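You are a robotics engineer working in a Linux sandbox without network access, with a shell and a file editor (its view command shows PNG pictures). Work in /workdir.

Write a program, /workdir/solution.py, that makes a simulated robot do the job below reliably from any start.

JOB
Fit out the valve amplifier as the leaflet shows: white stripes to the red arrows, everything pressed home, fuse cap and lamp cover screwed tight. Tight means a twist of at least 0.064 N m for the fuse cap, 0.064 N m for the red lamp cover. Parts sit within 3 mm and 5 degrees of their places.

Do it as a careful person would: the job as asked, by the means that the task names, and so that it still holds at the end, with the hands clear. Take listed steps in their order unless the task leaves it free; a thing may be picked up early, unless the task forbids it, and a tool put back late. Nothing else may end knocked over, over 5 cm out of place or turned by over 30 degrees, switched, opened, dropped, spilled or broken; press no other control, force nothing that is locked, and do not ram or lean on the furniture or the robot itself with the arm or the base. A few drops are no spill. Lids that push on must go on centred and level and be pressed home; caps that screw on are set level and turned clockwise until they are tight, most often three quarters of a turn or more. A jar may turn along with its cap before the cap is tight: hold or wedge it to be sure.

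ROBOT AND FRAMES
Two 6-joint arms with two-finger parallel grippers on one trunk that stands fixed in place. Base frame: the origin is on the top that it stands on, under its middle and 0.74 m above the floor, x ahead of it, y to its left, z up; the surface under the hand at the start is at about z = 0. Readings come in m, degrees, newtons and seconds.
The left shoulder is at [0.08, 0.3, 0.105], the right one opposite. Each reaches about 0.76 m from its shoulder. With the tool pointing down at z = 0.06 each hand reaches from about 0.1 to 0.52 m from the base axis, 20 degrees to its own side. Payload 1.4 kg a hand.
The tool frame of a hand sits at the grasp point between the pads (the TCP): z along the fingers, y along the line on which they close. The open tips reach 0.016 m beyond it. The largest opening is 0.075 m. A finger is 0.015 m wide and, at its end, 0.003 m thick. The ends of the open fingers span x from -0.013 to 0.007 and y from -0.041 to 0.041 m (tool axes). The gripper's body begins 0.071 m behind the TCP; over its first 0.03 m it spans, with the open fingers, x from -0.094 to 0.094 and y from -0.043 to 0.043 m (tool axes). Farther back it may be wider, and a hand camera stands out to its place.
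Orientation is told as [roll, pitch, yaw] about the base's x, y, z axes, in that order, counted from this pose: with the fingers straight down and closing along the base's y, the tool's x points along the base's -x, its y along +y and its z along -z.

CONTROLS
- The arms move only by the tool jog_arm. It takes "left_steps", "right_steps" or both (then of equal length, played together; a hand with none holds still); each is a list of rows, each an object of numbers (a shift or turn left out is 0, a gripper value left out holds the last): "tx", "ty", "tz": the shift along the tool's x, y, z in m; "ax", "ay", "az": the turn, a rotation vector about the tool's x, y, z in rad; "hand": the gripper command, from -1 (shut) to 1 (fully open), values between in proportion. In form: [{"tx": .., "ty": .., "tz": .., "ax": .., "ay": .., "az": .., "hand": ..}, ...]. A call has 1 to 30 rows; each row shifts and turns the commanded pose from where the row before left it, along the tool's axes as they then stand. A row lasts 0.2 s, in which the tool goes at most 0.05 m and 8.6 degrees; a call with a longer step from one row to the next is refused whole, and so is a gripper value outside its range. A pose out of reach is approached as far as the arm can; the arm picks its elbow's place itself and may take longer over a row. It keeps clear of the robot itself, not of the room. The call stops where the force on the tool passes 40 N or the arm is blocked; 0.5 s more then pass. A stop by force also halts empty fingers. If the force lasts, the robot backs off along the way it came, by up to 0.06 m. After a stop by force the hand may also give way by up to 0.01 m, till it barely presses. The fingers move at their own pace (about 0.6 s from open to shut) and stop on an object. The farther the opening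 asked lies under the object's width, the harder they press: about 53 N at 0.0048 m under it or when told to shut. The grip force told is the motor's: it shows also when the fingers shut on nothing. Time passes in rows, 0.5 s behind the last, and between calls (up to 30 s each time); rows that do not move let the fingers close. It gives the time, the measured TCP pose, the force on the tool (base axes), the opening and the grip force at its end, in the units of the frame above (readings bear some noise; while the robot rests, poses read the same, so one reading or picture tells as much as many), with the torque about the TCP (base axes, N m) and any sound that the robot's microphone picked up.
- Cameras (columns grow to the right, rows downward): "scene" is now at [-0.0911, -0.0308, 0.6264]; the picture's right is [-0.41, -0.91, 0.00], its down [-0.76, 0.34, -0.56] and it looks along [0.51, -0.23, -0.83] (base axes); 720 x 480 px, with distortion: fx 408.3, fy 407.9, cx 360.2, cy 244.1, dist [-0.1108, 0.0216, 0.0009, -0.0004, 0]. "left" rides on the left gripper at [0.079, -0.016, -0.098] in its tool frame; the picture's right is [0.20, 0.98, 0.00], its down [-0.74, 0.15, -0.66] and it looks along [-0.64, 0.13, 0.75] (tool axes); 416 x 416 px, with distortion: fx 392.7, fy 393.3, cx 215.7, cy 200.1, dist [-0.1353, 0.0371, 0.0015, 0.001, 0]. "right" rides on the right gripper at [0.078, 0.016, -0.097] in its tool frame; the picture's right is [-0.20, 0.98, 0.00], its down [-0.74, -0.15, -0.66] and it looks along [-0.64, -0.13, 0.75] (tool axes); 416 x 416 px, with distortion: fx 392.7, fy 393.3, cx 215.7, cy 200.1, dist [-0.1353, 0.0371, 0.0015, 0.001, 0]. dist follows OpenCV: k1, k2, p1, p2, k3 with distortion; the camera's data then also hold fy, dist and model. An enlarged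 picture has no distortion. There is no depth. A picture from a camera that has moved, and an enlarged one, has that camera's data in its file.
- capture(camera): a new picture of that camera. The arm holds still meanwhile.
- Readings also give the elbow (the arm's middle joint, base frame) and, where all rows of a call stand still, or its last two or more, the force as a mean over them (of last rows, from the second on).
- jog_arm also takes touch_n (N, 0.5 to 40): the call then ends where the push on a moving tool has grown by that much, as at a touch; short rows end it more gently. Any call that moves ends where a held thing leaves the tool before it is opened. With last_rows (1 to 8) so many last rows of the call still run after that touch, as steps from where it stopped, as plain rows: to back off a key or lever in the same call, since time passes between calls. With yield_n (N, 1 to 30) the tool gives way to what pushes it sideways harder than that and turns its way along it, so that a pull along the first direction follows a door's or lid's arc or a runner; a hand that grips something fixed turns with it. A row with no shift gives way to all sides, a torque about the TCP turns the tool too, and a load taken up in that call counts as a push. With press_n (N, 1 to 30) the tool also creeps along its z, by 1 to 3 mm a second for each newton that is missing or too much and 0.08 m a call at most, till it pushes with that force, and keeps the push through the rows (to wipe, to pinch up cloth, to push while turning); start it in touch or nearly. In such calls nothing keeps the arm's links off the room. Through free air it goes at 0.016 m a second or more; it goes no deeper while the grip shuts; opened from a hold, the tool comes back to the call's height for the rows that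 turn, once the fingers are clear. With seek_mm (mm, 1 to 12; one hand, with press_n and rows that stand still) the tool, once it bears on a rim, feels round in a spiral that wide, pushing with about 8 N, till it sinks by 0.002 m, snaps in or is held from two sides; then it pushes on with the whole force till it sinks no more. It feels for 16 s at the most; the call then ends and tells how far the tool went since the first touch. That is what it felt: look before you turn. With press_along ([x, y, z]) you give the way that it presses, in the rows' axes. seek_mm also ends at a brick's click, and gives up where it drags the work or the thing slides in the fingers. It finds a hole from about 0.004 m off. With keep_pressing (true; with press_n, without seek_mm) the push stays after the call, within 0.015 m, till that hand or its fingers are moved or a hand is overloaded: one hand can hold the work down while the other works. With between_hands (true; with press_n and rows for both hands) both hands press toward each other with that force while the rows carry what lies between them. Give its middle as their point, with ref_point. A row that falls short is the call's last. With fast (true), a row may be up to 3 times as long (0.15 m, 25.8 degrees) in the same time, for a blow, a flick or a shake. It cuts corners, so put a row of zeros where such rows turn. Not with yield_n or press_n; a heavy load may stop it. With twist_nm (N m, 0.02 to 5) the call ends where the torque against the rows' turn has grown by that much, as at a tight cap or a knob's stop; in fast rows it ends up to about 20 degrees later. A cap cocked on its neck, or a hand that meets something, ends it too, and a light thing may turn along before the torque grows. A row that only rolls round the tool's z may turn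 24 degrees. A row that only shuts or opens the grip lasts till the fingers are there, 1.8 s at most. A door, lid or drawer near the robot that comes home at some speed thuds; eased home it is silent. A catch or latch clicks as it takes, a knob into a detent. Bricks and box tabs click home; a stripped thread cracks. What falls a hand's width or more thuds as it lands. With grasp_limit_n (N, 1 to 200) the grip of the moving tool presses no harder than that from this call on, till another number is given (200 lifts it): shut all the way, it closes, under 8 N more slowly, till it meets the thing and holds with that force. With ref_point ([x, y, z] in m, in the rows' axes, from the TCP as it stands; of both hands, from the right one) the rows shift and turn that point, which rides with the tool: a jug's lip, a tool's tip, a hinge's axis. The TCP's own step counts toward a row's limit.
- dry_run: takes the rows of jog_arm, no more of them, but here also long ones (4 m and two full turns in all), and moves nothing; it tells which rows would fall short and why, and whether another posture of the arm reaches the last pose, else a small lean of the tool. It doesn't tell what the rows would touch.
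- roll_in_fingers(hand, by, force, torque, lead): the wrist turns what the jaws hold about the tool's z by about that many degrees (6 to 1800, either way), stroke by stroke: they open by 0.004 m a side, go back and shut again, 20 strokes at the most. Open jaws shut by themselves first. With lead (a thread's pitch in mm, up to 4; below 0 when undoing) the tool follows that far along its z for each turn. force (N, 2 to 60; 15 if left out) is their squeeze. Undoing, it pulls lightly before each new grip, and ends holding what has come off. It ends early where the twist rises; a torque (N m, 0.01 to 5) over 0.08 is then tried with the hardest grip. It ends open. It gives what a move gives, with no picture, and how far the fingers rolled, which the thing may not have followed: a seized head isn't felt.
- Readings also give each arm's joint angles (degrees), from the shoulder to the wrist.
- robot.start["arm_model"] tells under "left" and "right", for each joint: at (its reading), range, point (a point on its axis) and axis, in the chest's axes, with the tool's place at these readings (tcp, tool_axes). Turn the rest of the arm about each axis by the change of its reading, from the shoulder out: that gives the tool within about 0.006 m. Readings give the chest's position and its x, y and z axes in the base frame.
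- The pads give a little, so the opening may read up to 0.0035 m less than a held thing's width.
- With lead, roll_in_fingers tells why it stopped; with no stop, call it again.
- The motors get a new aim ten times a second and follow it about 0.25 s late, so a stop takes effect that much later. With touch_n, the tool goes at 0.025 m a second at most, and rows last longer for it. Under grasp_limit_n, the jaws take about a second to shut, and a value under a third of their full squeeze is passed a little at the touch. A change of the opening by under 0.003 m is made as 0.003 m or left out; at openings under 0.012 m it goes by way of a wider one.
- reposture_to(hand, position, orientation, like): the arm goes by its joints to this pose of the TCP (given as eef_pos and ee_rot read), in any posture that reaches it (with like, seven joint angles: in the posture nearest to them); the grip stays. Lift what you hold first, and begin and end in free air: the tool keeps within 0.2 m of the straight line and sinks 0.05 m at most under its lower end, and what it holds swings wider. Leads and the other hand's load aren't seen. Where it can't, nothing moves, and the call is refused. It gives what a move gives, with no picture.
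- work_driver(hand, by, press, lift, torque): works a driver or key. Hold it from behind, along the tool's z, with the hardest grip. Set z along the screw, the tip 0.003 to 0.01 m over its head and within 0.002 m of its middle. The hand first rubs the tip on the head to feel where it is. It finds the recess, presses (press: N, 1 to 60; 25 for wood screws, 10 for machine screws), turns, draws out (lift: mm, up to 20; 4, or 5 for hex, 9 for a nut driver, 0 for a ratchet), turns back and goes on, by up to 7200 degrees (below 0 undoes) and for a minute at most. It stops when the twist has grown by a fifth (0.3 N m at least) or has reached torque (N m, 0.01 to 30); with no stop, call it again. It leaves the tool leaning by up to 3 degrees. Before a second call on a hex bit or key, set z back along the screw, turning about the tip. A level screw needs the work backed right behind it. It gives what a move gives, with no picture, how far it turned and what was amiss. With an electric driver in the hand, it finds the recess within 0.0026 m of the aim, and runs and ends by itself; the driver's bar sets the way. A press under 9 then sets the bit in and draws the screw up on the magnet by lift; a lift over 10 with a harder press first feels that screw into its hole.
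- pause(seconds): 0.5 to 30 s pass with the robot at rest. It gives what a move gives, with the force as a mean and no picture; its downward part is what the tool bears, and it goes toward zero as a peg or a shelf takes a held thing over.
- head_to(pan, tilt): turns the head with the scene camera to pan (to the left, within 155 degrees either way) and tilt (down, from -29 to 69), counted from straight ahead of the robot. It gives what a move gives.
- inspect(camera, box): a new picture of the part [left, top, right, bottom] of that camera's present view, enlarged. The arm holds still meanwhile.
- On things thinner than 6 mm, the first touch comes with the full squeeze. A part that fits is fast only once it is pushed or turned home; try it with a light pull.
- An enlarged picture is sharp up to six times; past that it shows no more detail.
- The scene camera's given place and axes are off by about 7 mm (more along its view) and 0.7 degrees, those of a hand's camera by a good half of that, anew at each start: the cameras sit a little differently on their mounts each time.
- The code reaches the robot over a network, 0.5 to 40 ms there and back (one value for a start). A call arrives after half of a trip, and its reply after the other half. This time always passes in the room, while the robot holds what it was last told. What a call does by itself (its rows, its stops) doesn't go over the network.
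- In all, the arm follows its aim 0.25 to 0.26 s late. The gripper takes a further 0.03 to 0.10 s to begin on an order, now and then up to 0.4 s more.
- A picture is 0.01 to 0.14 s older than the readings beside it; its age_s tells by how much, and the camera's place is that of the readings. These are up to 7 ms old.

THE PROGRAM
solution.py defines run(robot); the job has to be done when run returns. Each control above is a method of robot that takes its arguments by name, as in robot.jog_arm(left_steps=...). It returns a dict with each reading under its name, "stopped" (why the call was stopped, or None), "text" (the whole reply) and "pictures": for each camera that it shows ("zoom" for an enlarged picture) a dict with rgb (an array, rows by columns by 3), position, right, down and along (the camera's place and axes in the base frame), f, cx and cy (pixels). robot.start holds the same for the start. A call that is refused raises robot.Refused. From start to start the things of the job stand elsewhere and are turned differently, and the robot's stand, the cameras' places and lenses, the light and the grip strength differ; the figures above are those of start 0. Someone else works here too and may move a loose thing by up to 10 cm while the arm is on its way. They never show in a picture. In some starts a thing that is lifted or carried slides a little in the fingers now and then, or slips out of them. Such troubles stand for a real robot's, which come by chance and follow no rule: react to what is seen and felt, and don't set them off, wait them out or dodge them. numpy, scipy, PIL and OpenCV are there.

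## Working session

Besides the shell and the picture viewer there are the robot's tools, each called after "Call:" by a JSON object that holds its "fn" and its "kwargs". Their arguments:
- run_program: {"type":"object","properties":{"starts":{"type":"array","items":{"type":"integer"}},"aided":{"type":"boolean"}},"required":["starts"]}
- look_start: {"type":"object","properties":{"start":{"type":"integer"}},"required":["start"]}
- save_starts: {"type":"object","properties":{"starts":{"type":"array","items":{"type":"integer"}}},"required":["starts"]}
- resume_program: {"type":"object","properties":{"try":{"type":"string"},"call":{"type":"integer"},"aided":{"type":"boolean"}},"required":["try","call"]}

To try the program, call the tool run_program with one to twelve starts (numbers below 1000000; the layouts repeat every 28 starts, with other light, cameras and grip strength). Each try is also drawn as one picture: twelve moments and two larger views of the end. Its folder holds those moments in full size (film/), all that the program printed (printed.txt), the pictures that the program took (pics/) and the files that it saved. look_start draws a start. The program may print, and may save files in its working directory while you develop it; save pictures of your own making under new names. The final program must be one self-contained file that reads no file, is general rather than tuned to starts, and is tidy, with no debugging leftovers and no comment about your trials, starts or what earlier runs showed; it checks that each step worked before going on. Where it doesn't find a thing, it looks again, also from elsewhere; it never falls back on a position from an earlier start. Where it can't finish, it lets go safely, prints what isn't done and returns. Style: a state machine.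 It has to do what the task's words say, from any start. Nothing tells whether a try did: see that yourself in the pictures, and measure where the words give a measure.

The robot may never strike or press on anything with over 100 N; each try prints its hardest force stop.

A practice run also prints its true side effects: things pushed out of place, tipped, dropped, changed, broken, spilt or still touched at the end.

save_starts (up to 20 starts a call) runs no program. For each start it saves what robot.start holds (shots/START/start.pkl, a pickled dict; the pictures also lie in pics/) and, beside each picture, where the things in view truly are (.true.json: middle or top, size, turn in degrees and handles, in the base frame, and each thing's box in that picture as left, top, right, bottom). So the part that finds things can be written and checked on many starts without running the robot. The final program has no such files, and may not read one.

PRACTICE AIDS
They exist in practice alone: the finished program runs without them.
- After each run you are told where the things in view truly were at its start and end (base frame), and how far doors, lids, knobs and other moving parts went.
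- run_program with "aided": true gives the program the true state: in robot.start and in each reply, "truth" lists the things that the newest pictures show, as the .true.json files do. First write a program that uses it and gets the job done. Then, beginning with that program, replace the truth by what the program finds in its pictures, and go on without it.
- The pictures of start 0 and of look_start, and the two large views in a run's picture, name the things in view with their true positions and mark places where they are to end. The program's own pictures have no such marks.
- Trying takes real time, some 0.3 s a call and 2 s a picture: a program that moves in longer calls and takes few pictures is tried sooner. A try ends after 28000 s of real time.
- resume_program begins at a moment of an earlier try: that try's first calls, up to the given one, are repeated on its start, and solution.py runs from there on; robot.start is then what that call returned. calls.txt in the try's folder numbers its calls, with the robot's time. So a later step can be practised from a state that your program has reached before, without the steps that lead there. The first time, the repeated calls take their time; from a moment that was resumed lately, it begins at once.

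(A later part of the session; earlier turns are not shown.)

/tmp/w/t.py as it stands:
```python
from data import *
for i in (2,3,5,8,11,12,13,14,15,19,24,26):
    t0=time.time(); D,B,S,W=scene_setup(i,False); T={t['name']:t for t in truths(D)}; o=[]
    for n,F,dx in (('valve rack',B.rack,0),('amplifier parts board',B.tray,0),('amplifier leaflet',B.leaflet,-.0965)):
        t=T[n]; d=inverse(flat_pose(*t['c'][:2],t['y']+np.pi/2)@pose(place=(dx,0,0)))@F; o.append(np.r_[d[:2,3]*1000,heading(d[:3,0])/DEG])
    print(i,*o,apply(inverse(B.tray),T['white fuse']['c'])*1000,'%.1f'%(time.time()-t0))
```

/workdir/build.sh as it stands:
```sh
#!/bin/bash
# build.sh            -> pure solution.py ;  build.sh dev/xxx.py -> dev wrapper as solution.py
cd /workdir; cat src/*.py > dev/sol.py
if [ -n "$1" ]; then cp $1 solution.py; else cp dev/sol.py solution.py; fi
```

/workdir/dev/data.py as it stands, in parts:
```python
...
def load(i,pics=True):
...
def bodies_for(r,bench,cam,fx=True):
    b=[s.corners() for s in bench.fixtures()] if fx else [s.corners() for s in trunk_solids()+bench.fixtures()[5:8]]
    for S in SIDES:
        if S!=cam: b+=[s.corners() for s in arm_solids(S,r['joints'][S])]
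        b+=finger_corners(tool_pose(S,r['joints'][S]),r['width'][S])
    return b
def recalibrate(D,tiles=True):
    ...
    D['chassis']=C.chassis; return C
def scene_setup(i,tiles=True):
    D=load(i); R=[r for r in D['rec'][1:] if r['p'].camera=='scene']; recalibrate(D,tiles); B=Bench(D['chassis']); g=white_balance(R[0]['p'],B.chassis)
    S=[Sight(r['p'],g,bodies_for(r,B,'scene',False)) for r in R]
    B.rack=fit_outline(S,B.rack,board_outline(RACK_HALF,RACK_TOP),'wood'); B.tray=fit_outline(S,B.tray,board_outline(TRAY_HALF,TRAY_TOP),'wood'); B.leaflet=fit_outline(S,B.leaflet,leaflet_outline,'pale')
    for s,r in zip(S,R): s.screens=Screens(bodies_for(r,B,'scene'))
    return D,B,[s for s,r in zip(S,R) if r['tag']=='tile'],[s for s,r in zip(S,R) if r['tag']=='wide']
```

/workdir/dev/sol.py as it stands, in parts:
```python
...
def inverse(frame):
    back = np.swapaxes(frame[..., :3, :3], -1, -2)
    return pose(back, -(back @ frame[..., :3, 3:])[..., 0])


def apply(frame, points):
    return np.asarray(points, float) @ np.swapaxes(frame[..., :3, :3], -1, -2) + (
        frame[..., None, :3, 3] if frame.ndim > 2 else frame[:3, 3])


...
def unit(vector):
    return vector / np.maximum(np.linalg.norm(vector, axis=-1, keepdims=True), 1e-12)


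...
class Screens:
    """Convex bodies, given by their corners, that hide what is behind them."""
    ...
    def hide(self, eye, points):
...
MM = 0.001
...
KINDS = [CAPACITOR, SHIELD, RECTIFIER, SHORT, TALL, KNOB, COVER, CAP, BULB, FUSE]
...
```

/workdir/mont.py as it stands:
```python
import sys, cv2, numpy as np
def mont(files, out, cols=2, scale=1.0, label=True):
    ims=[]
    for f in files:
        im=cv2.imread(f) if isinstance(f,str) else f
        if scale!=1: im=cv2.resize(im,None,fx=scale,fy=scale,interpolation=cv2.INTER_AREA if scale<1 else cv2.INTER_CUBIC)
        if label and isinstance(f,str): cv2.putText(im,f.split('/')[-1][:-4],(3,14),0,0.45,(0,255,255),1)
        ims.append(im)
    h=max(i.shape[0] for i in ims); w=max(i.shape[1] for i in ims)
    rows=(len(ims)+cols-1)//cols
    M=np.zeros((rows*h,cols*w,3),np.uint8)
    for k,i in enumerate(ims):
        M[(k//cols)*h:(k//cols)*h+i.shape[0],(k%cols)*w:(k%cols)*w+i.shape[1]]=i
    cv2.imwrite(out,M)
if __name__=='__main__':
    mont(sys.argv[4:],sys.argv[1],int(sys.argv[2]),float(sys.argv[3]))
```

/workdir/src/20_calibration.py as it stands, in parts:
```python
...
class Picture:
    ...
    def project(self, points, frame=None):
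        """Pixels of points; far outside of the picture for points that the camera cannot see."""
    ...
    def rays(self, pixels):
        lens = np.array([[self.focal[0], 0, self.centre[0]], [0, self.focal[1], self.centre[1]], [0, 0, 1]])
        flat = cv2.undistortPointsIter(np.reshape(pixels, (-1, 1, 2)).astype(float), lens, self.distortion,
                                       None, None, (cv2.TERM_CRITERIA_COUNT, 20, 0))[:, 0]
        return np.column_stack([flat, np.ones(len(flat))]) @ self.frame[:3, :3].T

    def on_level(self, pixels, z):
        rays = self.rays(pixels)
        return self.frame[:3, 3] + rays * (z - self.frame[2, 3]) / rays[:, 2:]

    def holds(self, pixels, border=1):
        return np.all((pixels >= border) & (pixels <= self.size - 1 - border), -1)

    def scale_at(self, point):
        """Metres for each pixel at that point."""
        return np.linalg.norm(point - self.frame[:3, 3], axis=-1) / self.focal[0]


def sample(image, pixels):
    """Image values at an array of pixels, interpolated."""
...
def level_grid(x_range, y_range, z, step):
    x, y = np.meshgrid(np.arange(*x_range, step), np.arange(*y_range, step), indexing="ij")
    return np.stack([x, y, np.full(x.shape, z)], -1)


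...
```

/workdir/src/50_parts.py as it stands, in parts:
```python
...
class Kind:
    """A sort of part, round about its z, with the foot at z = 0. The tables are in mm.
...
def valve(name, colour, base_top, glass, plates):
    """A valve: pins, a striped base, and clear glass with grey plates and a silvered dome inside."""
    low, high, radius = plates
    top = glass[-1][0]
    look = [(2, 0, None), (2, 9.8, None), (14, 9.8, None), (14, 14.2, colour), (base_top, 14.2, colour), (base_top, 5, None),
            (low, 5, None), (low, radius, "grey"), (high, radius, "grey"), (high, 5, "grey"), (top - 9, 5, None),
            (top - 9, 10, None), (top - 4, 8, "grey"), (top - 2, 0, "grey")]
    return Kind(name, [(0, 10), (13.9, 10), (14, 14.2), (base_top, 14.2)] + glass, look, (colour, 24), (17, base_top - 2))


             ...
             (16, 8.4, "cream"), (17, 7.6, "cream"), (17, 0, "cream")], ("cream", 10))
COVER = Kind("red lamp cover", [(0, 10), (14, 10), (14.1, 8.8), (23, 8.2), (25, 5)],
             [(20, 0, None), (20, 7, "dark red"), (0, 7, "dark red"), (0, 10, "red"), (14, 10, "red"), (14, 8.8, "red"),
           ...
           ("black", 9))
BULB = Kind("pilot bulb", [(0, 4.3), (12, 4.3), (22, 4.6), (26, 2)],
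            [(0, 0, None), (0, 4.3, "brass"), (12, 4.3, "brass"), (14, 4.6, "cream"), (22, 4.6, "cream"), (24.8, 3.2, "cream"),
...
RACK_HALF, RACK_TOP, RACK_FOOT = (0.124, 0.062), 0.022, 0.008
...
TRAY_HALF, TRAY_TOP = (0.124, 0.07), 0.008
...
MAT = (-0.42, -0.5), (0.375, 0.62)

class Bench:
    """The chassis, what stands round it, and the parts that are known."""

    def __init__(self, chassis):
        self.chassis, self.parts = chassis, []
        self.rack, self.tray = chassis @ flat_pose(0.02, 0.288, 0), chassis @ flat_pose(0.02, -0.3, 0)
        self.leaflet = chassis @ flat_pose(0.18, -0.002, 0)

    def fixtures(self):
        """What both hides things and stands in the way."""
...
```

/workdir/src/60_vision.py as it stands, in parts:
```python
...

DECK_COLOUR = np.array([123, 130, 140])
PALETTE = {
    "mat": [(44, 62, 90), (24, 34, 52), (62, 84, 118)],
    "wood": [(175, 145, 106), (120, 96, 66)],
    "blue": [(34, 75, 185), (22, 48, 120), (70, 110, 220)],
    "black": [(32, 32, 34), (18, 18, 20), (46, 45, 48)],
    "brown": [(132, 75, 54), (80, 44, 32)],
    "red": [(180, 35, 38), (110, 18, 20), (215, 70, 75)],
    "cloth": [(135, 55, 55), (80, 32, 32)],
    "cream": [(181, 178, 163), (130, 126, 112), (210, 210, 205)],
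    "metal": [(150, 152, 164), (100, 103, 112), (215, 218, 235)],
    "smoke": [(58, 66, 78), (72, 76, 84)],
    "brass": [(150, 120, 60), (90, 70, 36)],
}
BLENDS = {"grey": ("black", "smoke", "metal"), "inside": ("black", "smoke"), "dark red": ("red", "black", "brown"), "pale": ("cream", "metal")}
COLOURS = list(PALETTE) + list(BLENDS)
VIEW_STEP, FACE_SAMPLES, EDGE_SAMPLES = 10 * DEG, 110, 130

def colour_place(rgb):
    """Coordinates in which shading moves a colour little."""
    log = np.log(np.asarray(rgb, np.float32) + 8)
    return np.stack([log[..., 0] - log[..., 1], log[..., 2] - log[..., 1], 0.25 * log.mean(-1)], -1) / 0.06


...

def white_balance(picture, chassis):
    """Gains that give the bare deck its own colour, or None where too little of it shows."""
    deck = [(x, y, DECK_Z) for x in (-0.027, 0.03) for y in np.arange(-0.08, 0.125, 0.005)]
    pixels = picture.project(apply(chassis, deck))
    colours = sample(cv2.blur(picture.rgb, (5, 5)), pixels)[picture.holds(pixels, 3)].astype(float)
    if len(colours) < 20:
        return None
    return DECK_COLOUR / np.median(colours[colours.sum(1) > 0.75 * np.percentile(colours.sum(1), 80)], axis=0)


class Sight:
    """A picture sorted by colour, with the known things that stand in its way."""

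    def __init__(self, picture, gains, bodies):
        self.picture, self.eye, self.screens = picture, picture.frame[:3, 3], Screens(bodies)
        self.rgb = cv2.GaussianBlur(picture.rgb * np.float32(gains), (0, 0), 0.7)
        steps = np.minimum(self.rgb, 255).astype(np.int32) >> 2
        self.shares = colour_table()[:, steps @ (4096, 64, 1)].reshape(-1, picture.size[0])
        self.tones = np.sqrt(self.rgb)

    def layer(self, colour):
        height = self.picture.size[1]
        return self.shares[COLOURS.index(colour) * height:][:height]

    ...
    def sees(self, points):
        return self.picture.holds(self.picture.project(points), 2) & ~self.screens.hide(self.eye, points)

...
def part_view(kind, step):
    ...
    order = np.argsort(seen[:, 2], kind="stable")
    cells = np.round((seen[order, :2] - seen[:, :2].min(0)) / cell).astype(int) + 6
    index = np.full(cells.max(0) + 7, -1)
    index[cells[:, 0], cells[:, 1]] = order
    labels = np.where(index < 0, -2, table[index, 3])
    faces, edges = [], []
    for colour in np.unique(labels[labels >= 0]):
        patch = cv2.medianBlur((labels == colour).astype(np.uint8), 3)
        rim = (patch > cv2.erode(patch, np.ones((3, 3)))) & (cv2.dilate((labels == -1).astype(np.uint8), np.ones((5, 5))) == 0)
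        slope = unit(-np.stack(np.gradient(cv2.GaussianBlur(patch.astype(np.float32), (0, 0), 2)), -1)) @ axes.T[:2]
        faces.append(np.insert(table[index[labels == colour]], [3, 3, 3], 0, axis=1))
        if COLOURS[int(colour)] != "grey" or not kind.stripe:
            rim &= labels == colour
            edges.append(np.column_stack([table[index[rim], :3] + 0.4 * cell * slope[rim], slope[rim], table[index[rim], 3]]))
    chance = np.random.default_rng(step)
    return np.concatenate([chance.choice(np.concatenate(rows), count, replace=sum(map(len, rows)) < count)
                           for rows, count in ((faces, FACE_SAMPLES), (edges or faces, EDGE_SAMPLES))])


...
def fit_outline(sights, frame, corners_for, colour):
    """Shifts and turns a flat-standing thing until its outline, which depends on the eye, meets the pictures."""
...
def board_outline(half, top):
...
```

View /tmp/a.png

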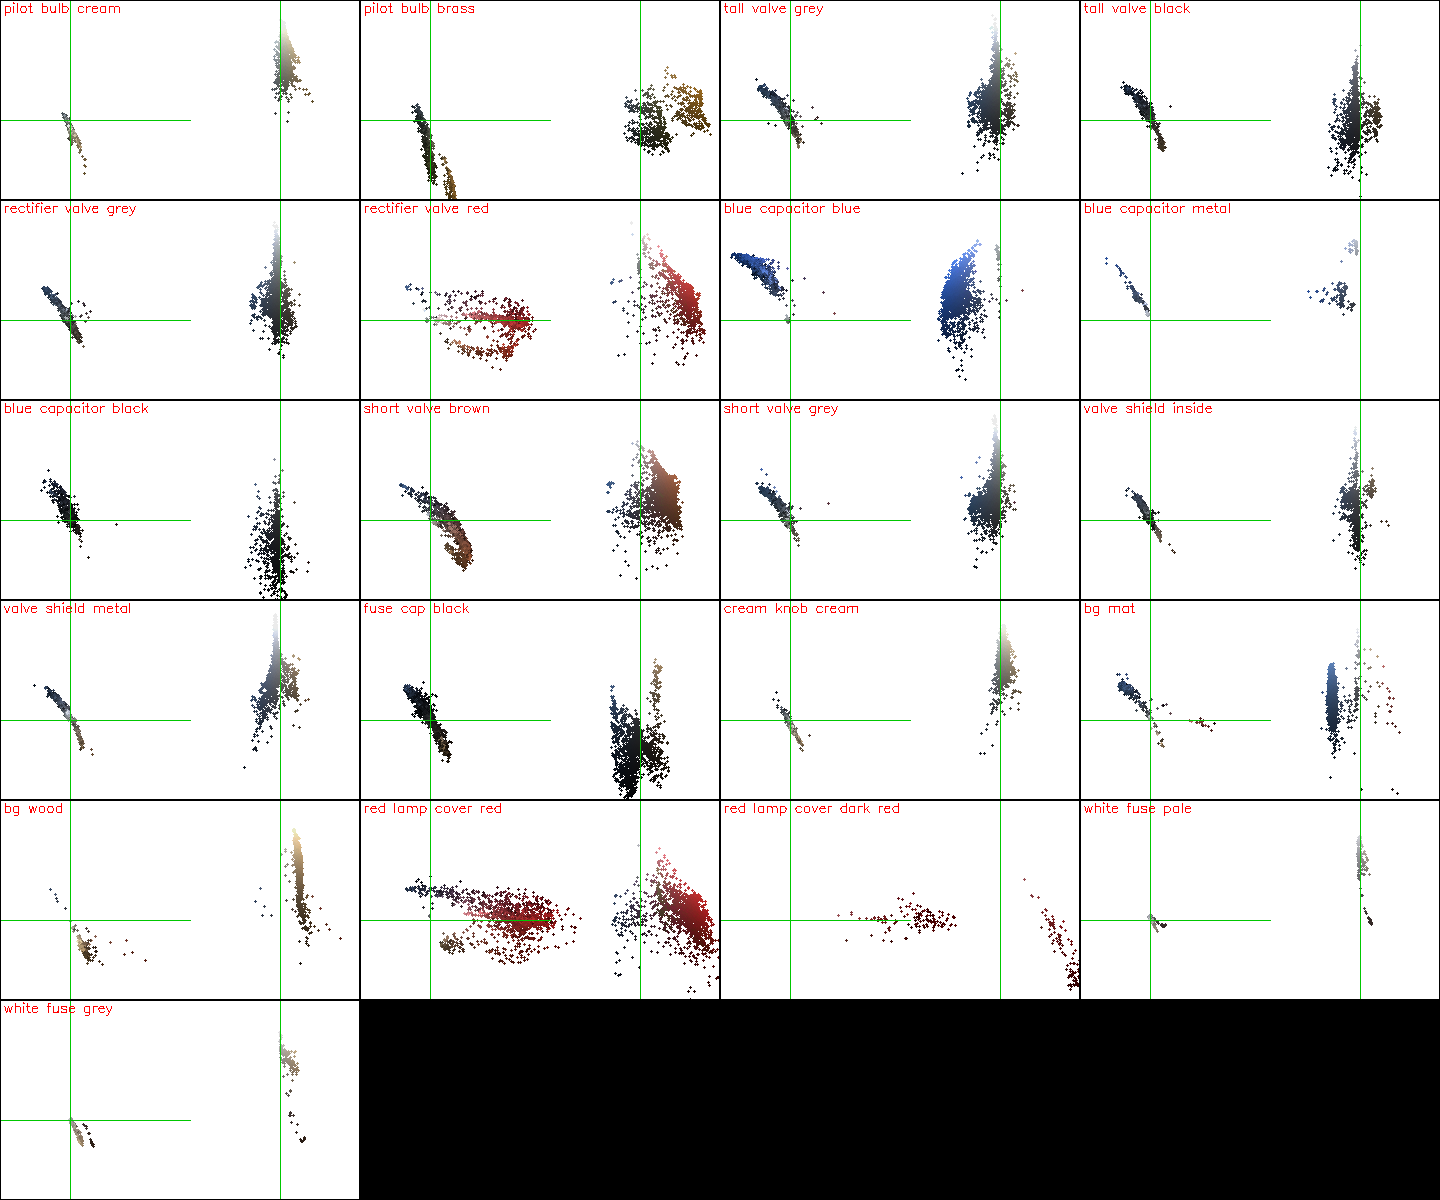

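```bash
cd /tmp/w; cat > t6.py <<'E'
from data import *
KIND={k.name:k for k in KINDS}
res=pickle.load(open('tp.pkl','rb')); ims=[]
want={'tall valve':4,'short valve':2,'rectifier valve':2,'red lamp cover':4,'fuse cap':1,'blue capacitor':1,'valve shield':2}
for i in (5,1,2,3,6,7,9,10,12,13):
    D,B,S,W=scene_setup(i)
    for t,r in res[i]:
        if not r or r['shown']<.9 or not want.get(t['name']): continue
        k=KIND[t['name']]; s=S[r['j']]; p=s.picture; toward=unit(s.eye-t['c'])
        if abs(toward@r['axis'])>.45 or p.scale_at(t['c'])>.00085: continue
        want[t['name']]-=1
        side=unit(np.cross(r['axis'],toward)); step=.00036 if k.length>.05 else .00012
        u,v=np.meshgrid((np.arange(360)-180)*step,(np.arange(160)-80)*step)
        P=r['foot']+r['axis']*k.length/2+u[...,None]*r['axis']+v[...,None]*side
        im=np.clip(sample(p.rgb.astype(np.float32),p.project(P))*1.6,0,255).astype(np.uint8)[...,::-1].copy()
        for z,rad in k.body:
            for sg in(-1,1): cv2.circle(im,(int(180+(z*MM-k.length/2)/step),int(80+sg*rad*MM/step)),1,(0,255,0),-1)
        ims.append(im)
mont(ims,'/tmp/a.png',4)
E
rm -f /tmp/a.png; python3 t6.py
```

```text
(no output)
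```

View /tmp/a.png

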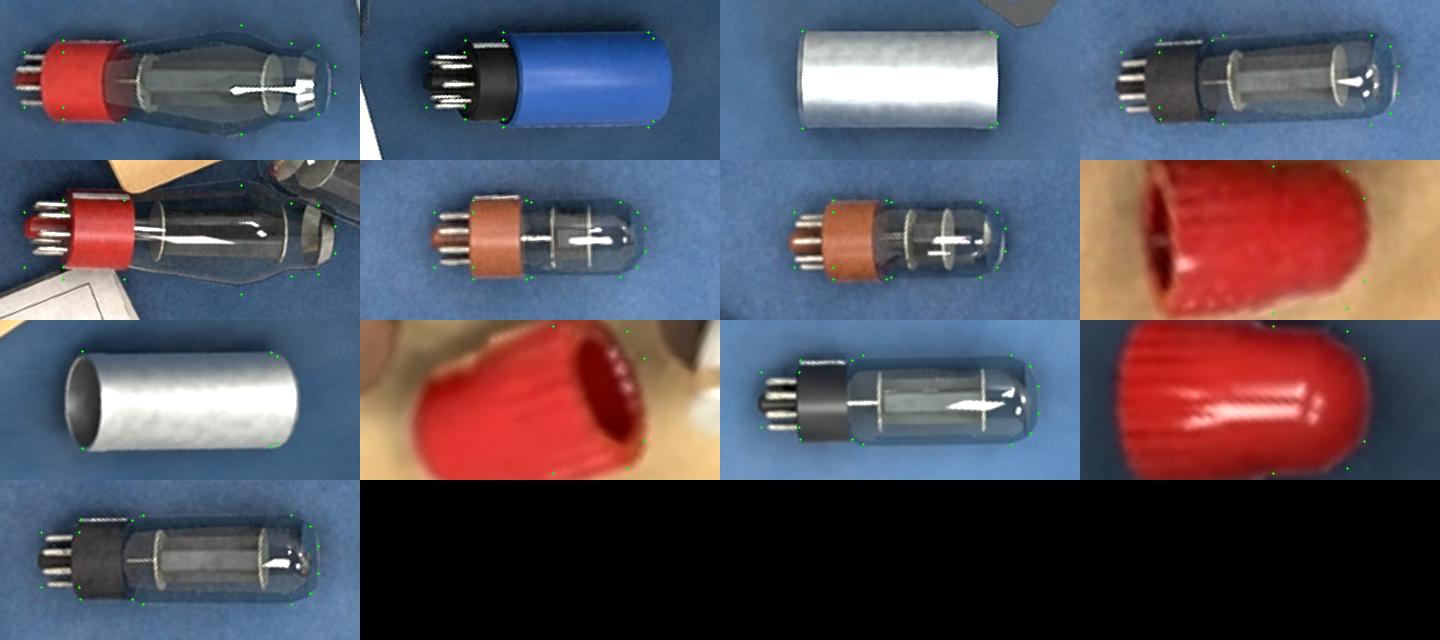

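```bash
cd /workdir; python3 - <<'E'
s=open('src/50_parts.py').read()
a=s.index('COVER = Kind('); b=s.index('BULB = Kind(')
s=s[:a]+'''COVER = Kind("red lamp cover", [(0, 10), (10, 10), (14, 8.3), (19, 7.8), (23, 5.3), (25, 1)],
             [(20, 0, None), (20, 7, "dark red"), (0, 7, "dark red"), (0, 9.8, "red"), (10, 9.6, "red"), (14, 8.2, "red"),
              (19, 7.7, "red"), (22, 6.2, "red"), (24, 3.8, "red"), (25, 0, "red")], ("red", 12))
CAP = Kind("fuse cap", [(0, 10), (18, 10)],
           [(15, 0, None), (15, 7, "black"), (0, 7, "black"), (0, 9.7, "black"), (16, 9.5, "black"), (18, 8, "black"), (18, 0, "black")],
           ("black", 9))
'''+s[b:]
s=s.replace('''[(2, 0, None), (2, 9.8, None), (14, 9.8, None), (14, 14.2, colour), (base_top, 14.2, colour), (base_top, 5, None),''','''[(2, 0, None), (2, 9.8, None), (14, 9.8, None), (14, 14, colour), (base_top, 14, colour), (base_top, 5, None),''')
open('src/50_parts.py','w').write(s)

s=open('src/60_vision.py').read()
a=s.index('DECK_COLOUR'); b=s.index('VIEW_STEP,')
s=s[:a]+'''PALETTE = {
    "mat": [(40, 56, 79), (22, 32, 47), (58, 82, 116)],
    "wood": [(132, 112, 84), (85, 71, 52), (170, 146, 110)],
    "blue": [(37, 62, 115), (19, 35, 72), (55, 92, 170), (85, 118, 190)],
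    "black": [(22, 22, 24), (10, 10, 11), (33, 34, 36), (30, 27, 23)],
    "brown": [(84, 54, 42), (52, 33, 25), (115, 76, 58)],
    "red": [(110, 36, 35), (62, 14, 14), (150, 55, 53), (92, 22, 22)],
    "cream": [(125, 122, 112), (88, 86, 78), (185, 181, 168)],
    "metal": [(98, 100, 105), (150, 153, 160), (215, 218, 228)],
    "smoke": [(51, 56, 62), (62, 62, 64)],
    "brass": [(44, 43, 21), (95, 65, 20)],
}
BLENDS = {"grey": ("black", "smoke", "metal"), "inside": ("black", "smoke"), "dark red": ("red", "black", "brown"),
          "pale": ("cream", "metal"), "ground": ("mat", "wood")}
COLOURS = list(PALETTE) + list(BLENDS)
'''+s[b:]
a=s.index('def white_balance'); b=s.index('class Sight')
s=s[:a]+'''def white_balance(picture, chassis, screens):
    """Gains that give the mat its own colour, or None where too little of it shows."""
    pixels = np.stack(np.meshgrid(*[np.linspace(4, size - 5, 30) for size in picture.size]), -1).reshape(-1, 2)
    places = picture.on_level(pixels, 0.001)
    bare = (picture.rays(pixels)[:, 2] < 0) & on_mat(chassis, places) & ~screens.hide(picture.frame[:3, 3], places)
    colours = sample(cv2.blur(picture.rgb, (7, 7)), pixels[bare]).astype(float)
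    blueness = colour_place(colours) @ (-1, 1, 0)
    colours = colours[(blueness > 5) & (blueness < 14)]
    return np.divide(PALETTE["mat"][0], np.median(colours, axis=0)) if len(colours) > 60 else None


'''+s[b:]
s=s.replace('''    def __init__(self, picture, gains, bodies):
        self.picture, self.eye, self.screens = picture, picture.frame[:3, 3], Screens(bodies)
''','''    def __init__(self, picture, gains, screens):
        self.picture, self.eye, self.screens = picture, picture.frame[:3, 3], screens
''')
s=s.replace('''        if COLOURS[int(colour)] != "grey" or not kind.stripe:
            rim &= labels == colour
            edges.append(np.column_stack([table[index[rim], :3] + 0.4 * cell * slope[rim], slope[rim], table[index[rim], 3]]))
''','''        edges.append(np.column_stack([table[index[rim], :3] + 0.4 * cell * slope[rim], slope[rim], table[index[rim], 3]]))
''').replace('''        rim = (patch > cv2.erode(patch, np.ones((3, 3)))) & (cv2.dilate((labels == -1).astype(np.uint8), np.ones((5, 5))) == 0)
''','''        rim = (patch > cv2.erode(patch, np.ones((3, 3)))) & (labels == colour)
        rim &= cv2.dilate((labels == -1).astype(np.uint8), np.ones((5, 5))) == 0
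''').replace("(edges or faces, EDGE_SAMPLES)","(edges, EDGE_SAMPLES)")
open('src/60_vision.py','w').write(s)
s=open('src/50_parts.py').read()
s=s.replace('''class Bench:
''','''def on_mat(chassis, points, border=0.0):
    flat = apply(inverse(chassis), points)[..., :2]
    return np.all((flat > np.add(MAT[0], border)) & (flat < np.subtract(MAT[1], border)), -1)


class Bench:
''')
open('src/50_parts.py','w').write(s)
s=open('dev/data.py').read()
a=s.index("def scene_setup")
s=s[:a]+'''def scene_setup(i,tiles=True):
    D=load(i); R=[r for r in D['rec'][1:] if r['p'].camera=='scene']; recalibrate(D,tiles); B=Bench(D['chassis']); S=[]; g=np.ones(3)
    for r in R:
        sc=Screens(bodies_for(r,B,'scene',False)); h=white_balance(r['p'],B.chassis,sc); g=g if h is None else h; r['g']=h; S.append(Sight(r['p'],g,sc))
    B.rack=fit_outline(S,B.rack,board_outline(RACK_HALF,RACK_TOP),'wood'); B.tray=fit_outline(S,B.tray,board_outline(TRAY_HALF,TRAY_TOP),'wood'); B.leaflet=fit_outline(S,B.leaflet,leaflet_outline,'pale')
    for s,r in zip(S,R): s.screens=Screens(bodies_for(r,B,'scene'))
    return D,B,[s for s,r in zip(S,R) if r['tag']=='tile'],[s for s,r in zip(S,R) if r['tag']=='wide']
'''
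open('dev/data.py','w').write(s)
E
./build.sh dev/e6.py; cd /tmp/w; python3 t.py; cat > t7.py <<'E'
from data import *
ims=[]
SH=np.array([(20,20,60),(60,110,140),(255,80,0),(0,0,0),(0,90,200),(0,0,255),(120,255,255),(255,255,255),(130,130,130),(0,200,0)])
for i,js in ((0,(1,2,7)),(3,(3,7,9))):
    D,B,S,W=scene_setup(i)
    print([None if r.get('g') is None else np.round(r['g']*100) for r in D['rec'] if 'g' in r][:8])
    for j in js:
        s=S[j]; lab=np.tensordot(np.array([s.layer(c) for c in PALETTE])/255.,SH,(0,0)).astype(np.uint8)
        px=np.stack(np.meshgrid(np.arange(0,720,3),np.arange(0,480,3)),-1).astype(float); P=s.picture.on_level(px.reshape(-1,2),.001); m=(s.sees(P)&on_mat(B.chassis,P)).reshape(px.shape[:2]).astype(np.uint8)
        m=cv2.resize(m,tuple(s.picture.size),interpolation=cv2.INTER_NEAREST); cv2.drawContours(lab,cv2.findContours(m,cv2.RETR_LIST,cv2.CHAIN_APPROX_SIMPLE)[0],-1,(255,0,255))
        ims+=[np.clip(s.rgb[...,::-1]*1.5,0,255).astype(np.uint8),lab]
mont(ims,'/tmp/a.png',4,.55)
E
rm -f /tmp/a.png; python3 t7.py
```

```text
2 [-2.4 -1.5 -0.2] [-3.8  0.2 -0.1] [ 2.7  1.9 -0.2] [-88.3  39.7  24. ] 1.9
3 [-4.6 -3.1  0. ] [ 1.9 -2.4 -0. ] [ 2.8 -0.3 -0.3] [-93.9  43.4  24. ] 1.7
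5 [-0.9 -0.5 -0.2] [ 1.2 -0.5  0.6] [ 2.2  0.8 -0.2] [-91.9  40.7  24. ] 1.6
8 [-3.6  3.  -0.3] [ 1.  -3.1  0.2] [4.8 1.3 1.8] [-92.9  43.4  24. ] 1.5
11 [-2.8 -3.8 -0.5] [ 1.   1.3 -0.2] [ 3.5 -0.2 -0.4] [-93.1  38.3  24. ] 1.5
12 [ 3.2 -4.9 -1.5] [-3.4  5.6 -0. ] [ 3.4 -5.  -0.1] [-88.6  34.3  24. ] 1.5
13 [ 2.7 -5.1 -0.7] [2.1 3.9 0.6] [ 3.6 -0.7 -0.1] [-93.7  37.1  24. ] 1.5
14 [ 0.6 -2.  -0.1] [2.5 4.4 0.2] [ 2.6 -0.5  0. ] [-94.6  35.6  24. ] 1.5
15 [ 8.2 -3.8  0.4] [-5.4  1.   0.4] [ 2.1  0.2 -0.4] [-86.4  39.5  24. ] 1.6
19 [-3.6 11.3 -0.2] [ 1.8 -4.   0.4] [3.2 0.3 0.3] [-93.1  44.1  24. ] 1.6
24 [-1.5  3.1 -0.6] [0.2 2.1 0.6] [ 2.4  1.  -0.7] [-92.2  37.7  24. ] 1.5
26 [-0.6  1.5  0.1] [3.  0.3 0.6] [ 2.9  1.5 -0.7] [-95.   39.5  24. ] 1.5
[array([84., 85., 90.]), array([ 98., 100., 105.]), array([69., 69., 74.]), array([74., 74., 78.]), array([80., 79., 83.]), array([91., 90., 95.]), array([66., 66., 71.]), array([70., 71., 75.])]
[array([75., 76., 83.]), array([87., 87., 92.]), array([133., 124., 135.]), None, None, array([82., 81., 87.]), array([ 95.,  95., 101.]), array([ 95.,  95., 103.])]
```

View /tmp/a.png

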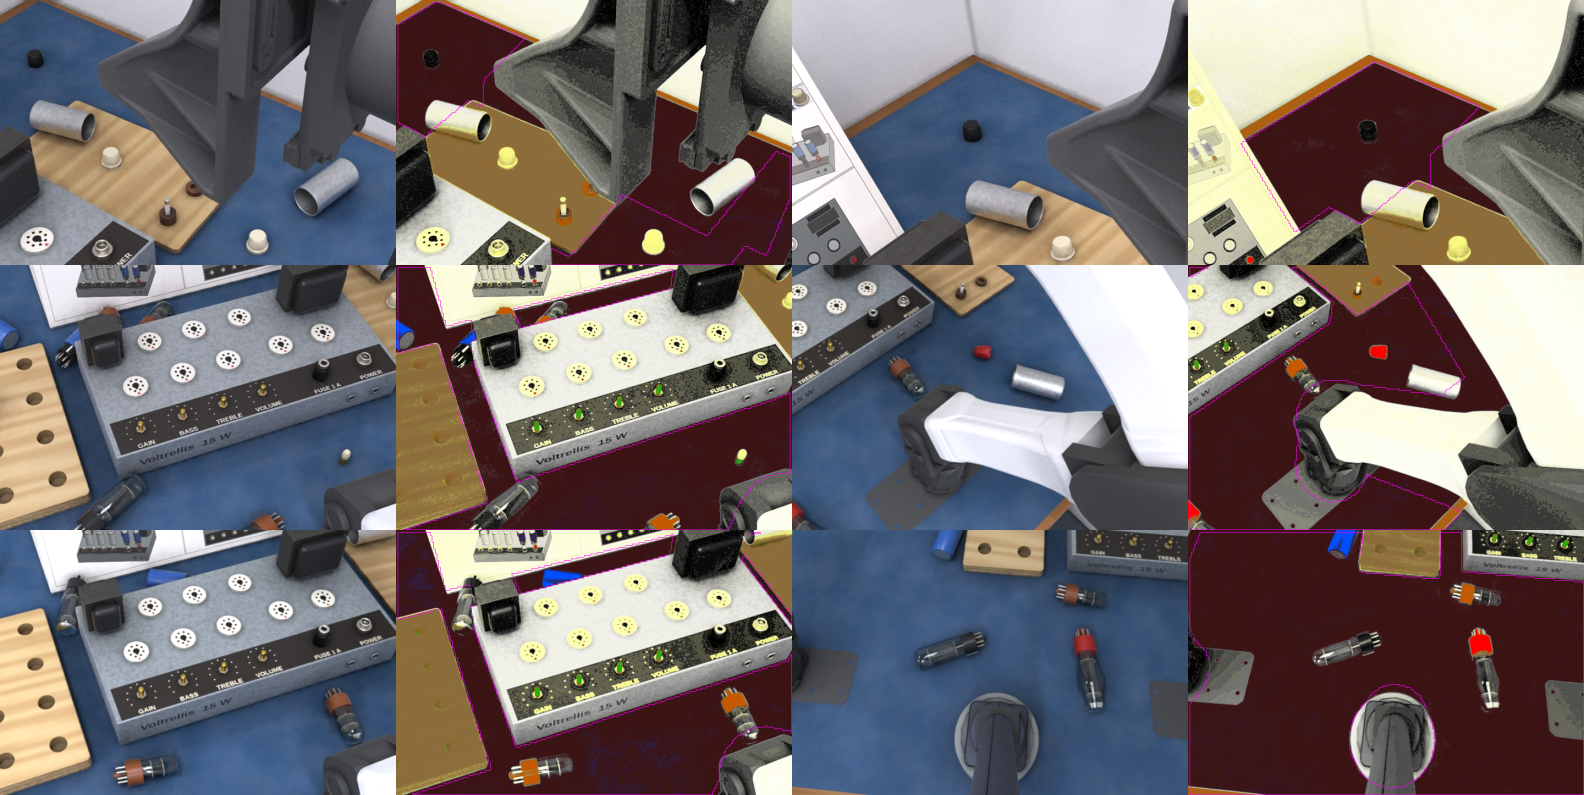

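```bash
cd /tmp/w; cat > t8.py <<'E'
from data import *
ims=[]
for i in (3,5,12):
    D,B,S,W=scene_setup(i); g=level_grid((-.12,.2),(-.5,.5),0,.00125); top=np.zeros(g.shape); 
    for s in S+W:
        px=s.picture.project(g); ok=s.picture.holds(px,2)&(top.sum(-1)==0); top[ok]=sample(s.rgb,px)[ok]*1.6
    im=np.clip(top[::-1,::-1,::-1],0,255).astype(np.uint8).copy()
    for x in np.arange(-.1,.2,.05):
        for y in np.arange(-.45,.5,.05): cv2.circle(im,(int((.5-y)/.00125),int((.2-x)/.00125)),1,(0,255,0) if abs(x)>1e-6 and abs(y)>1e-6 else (0,0,255),-1)
    ims.append(im)
mont(ims,'/tmp/a.png',1,1.4)
E
rm -f /tmp/a.png; python3 t8.py
```

```text
(no output)
```

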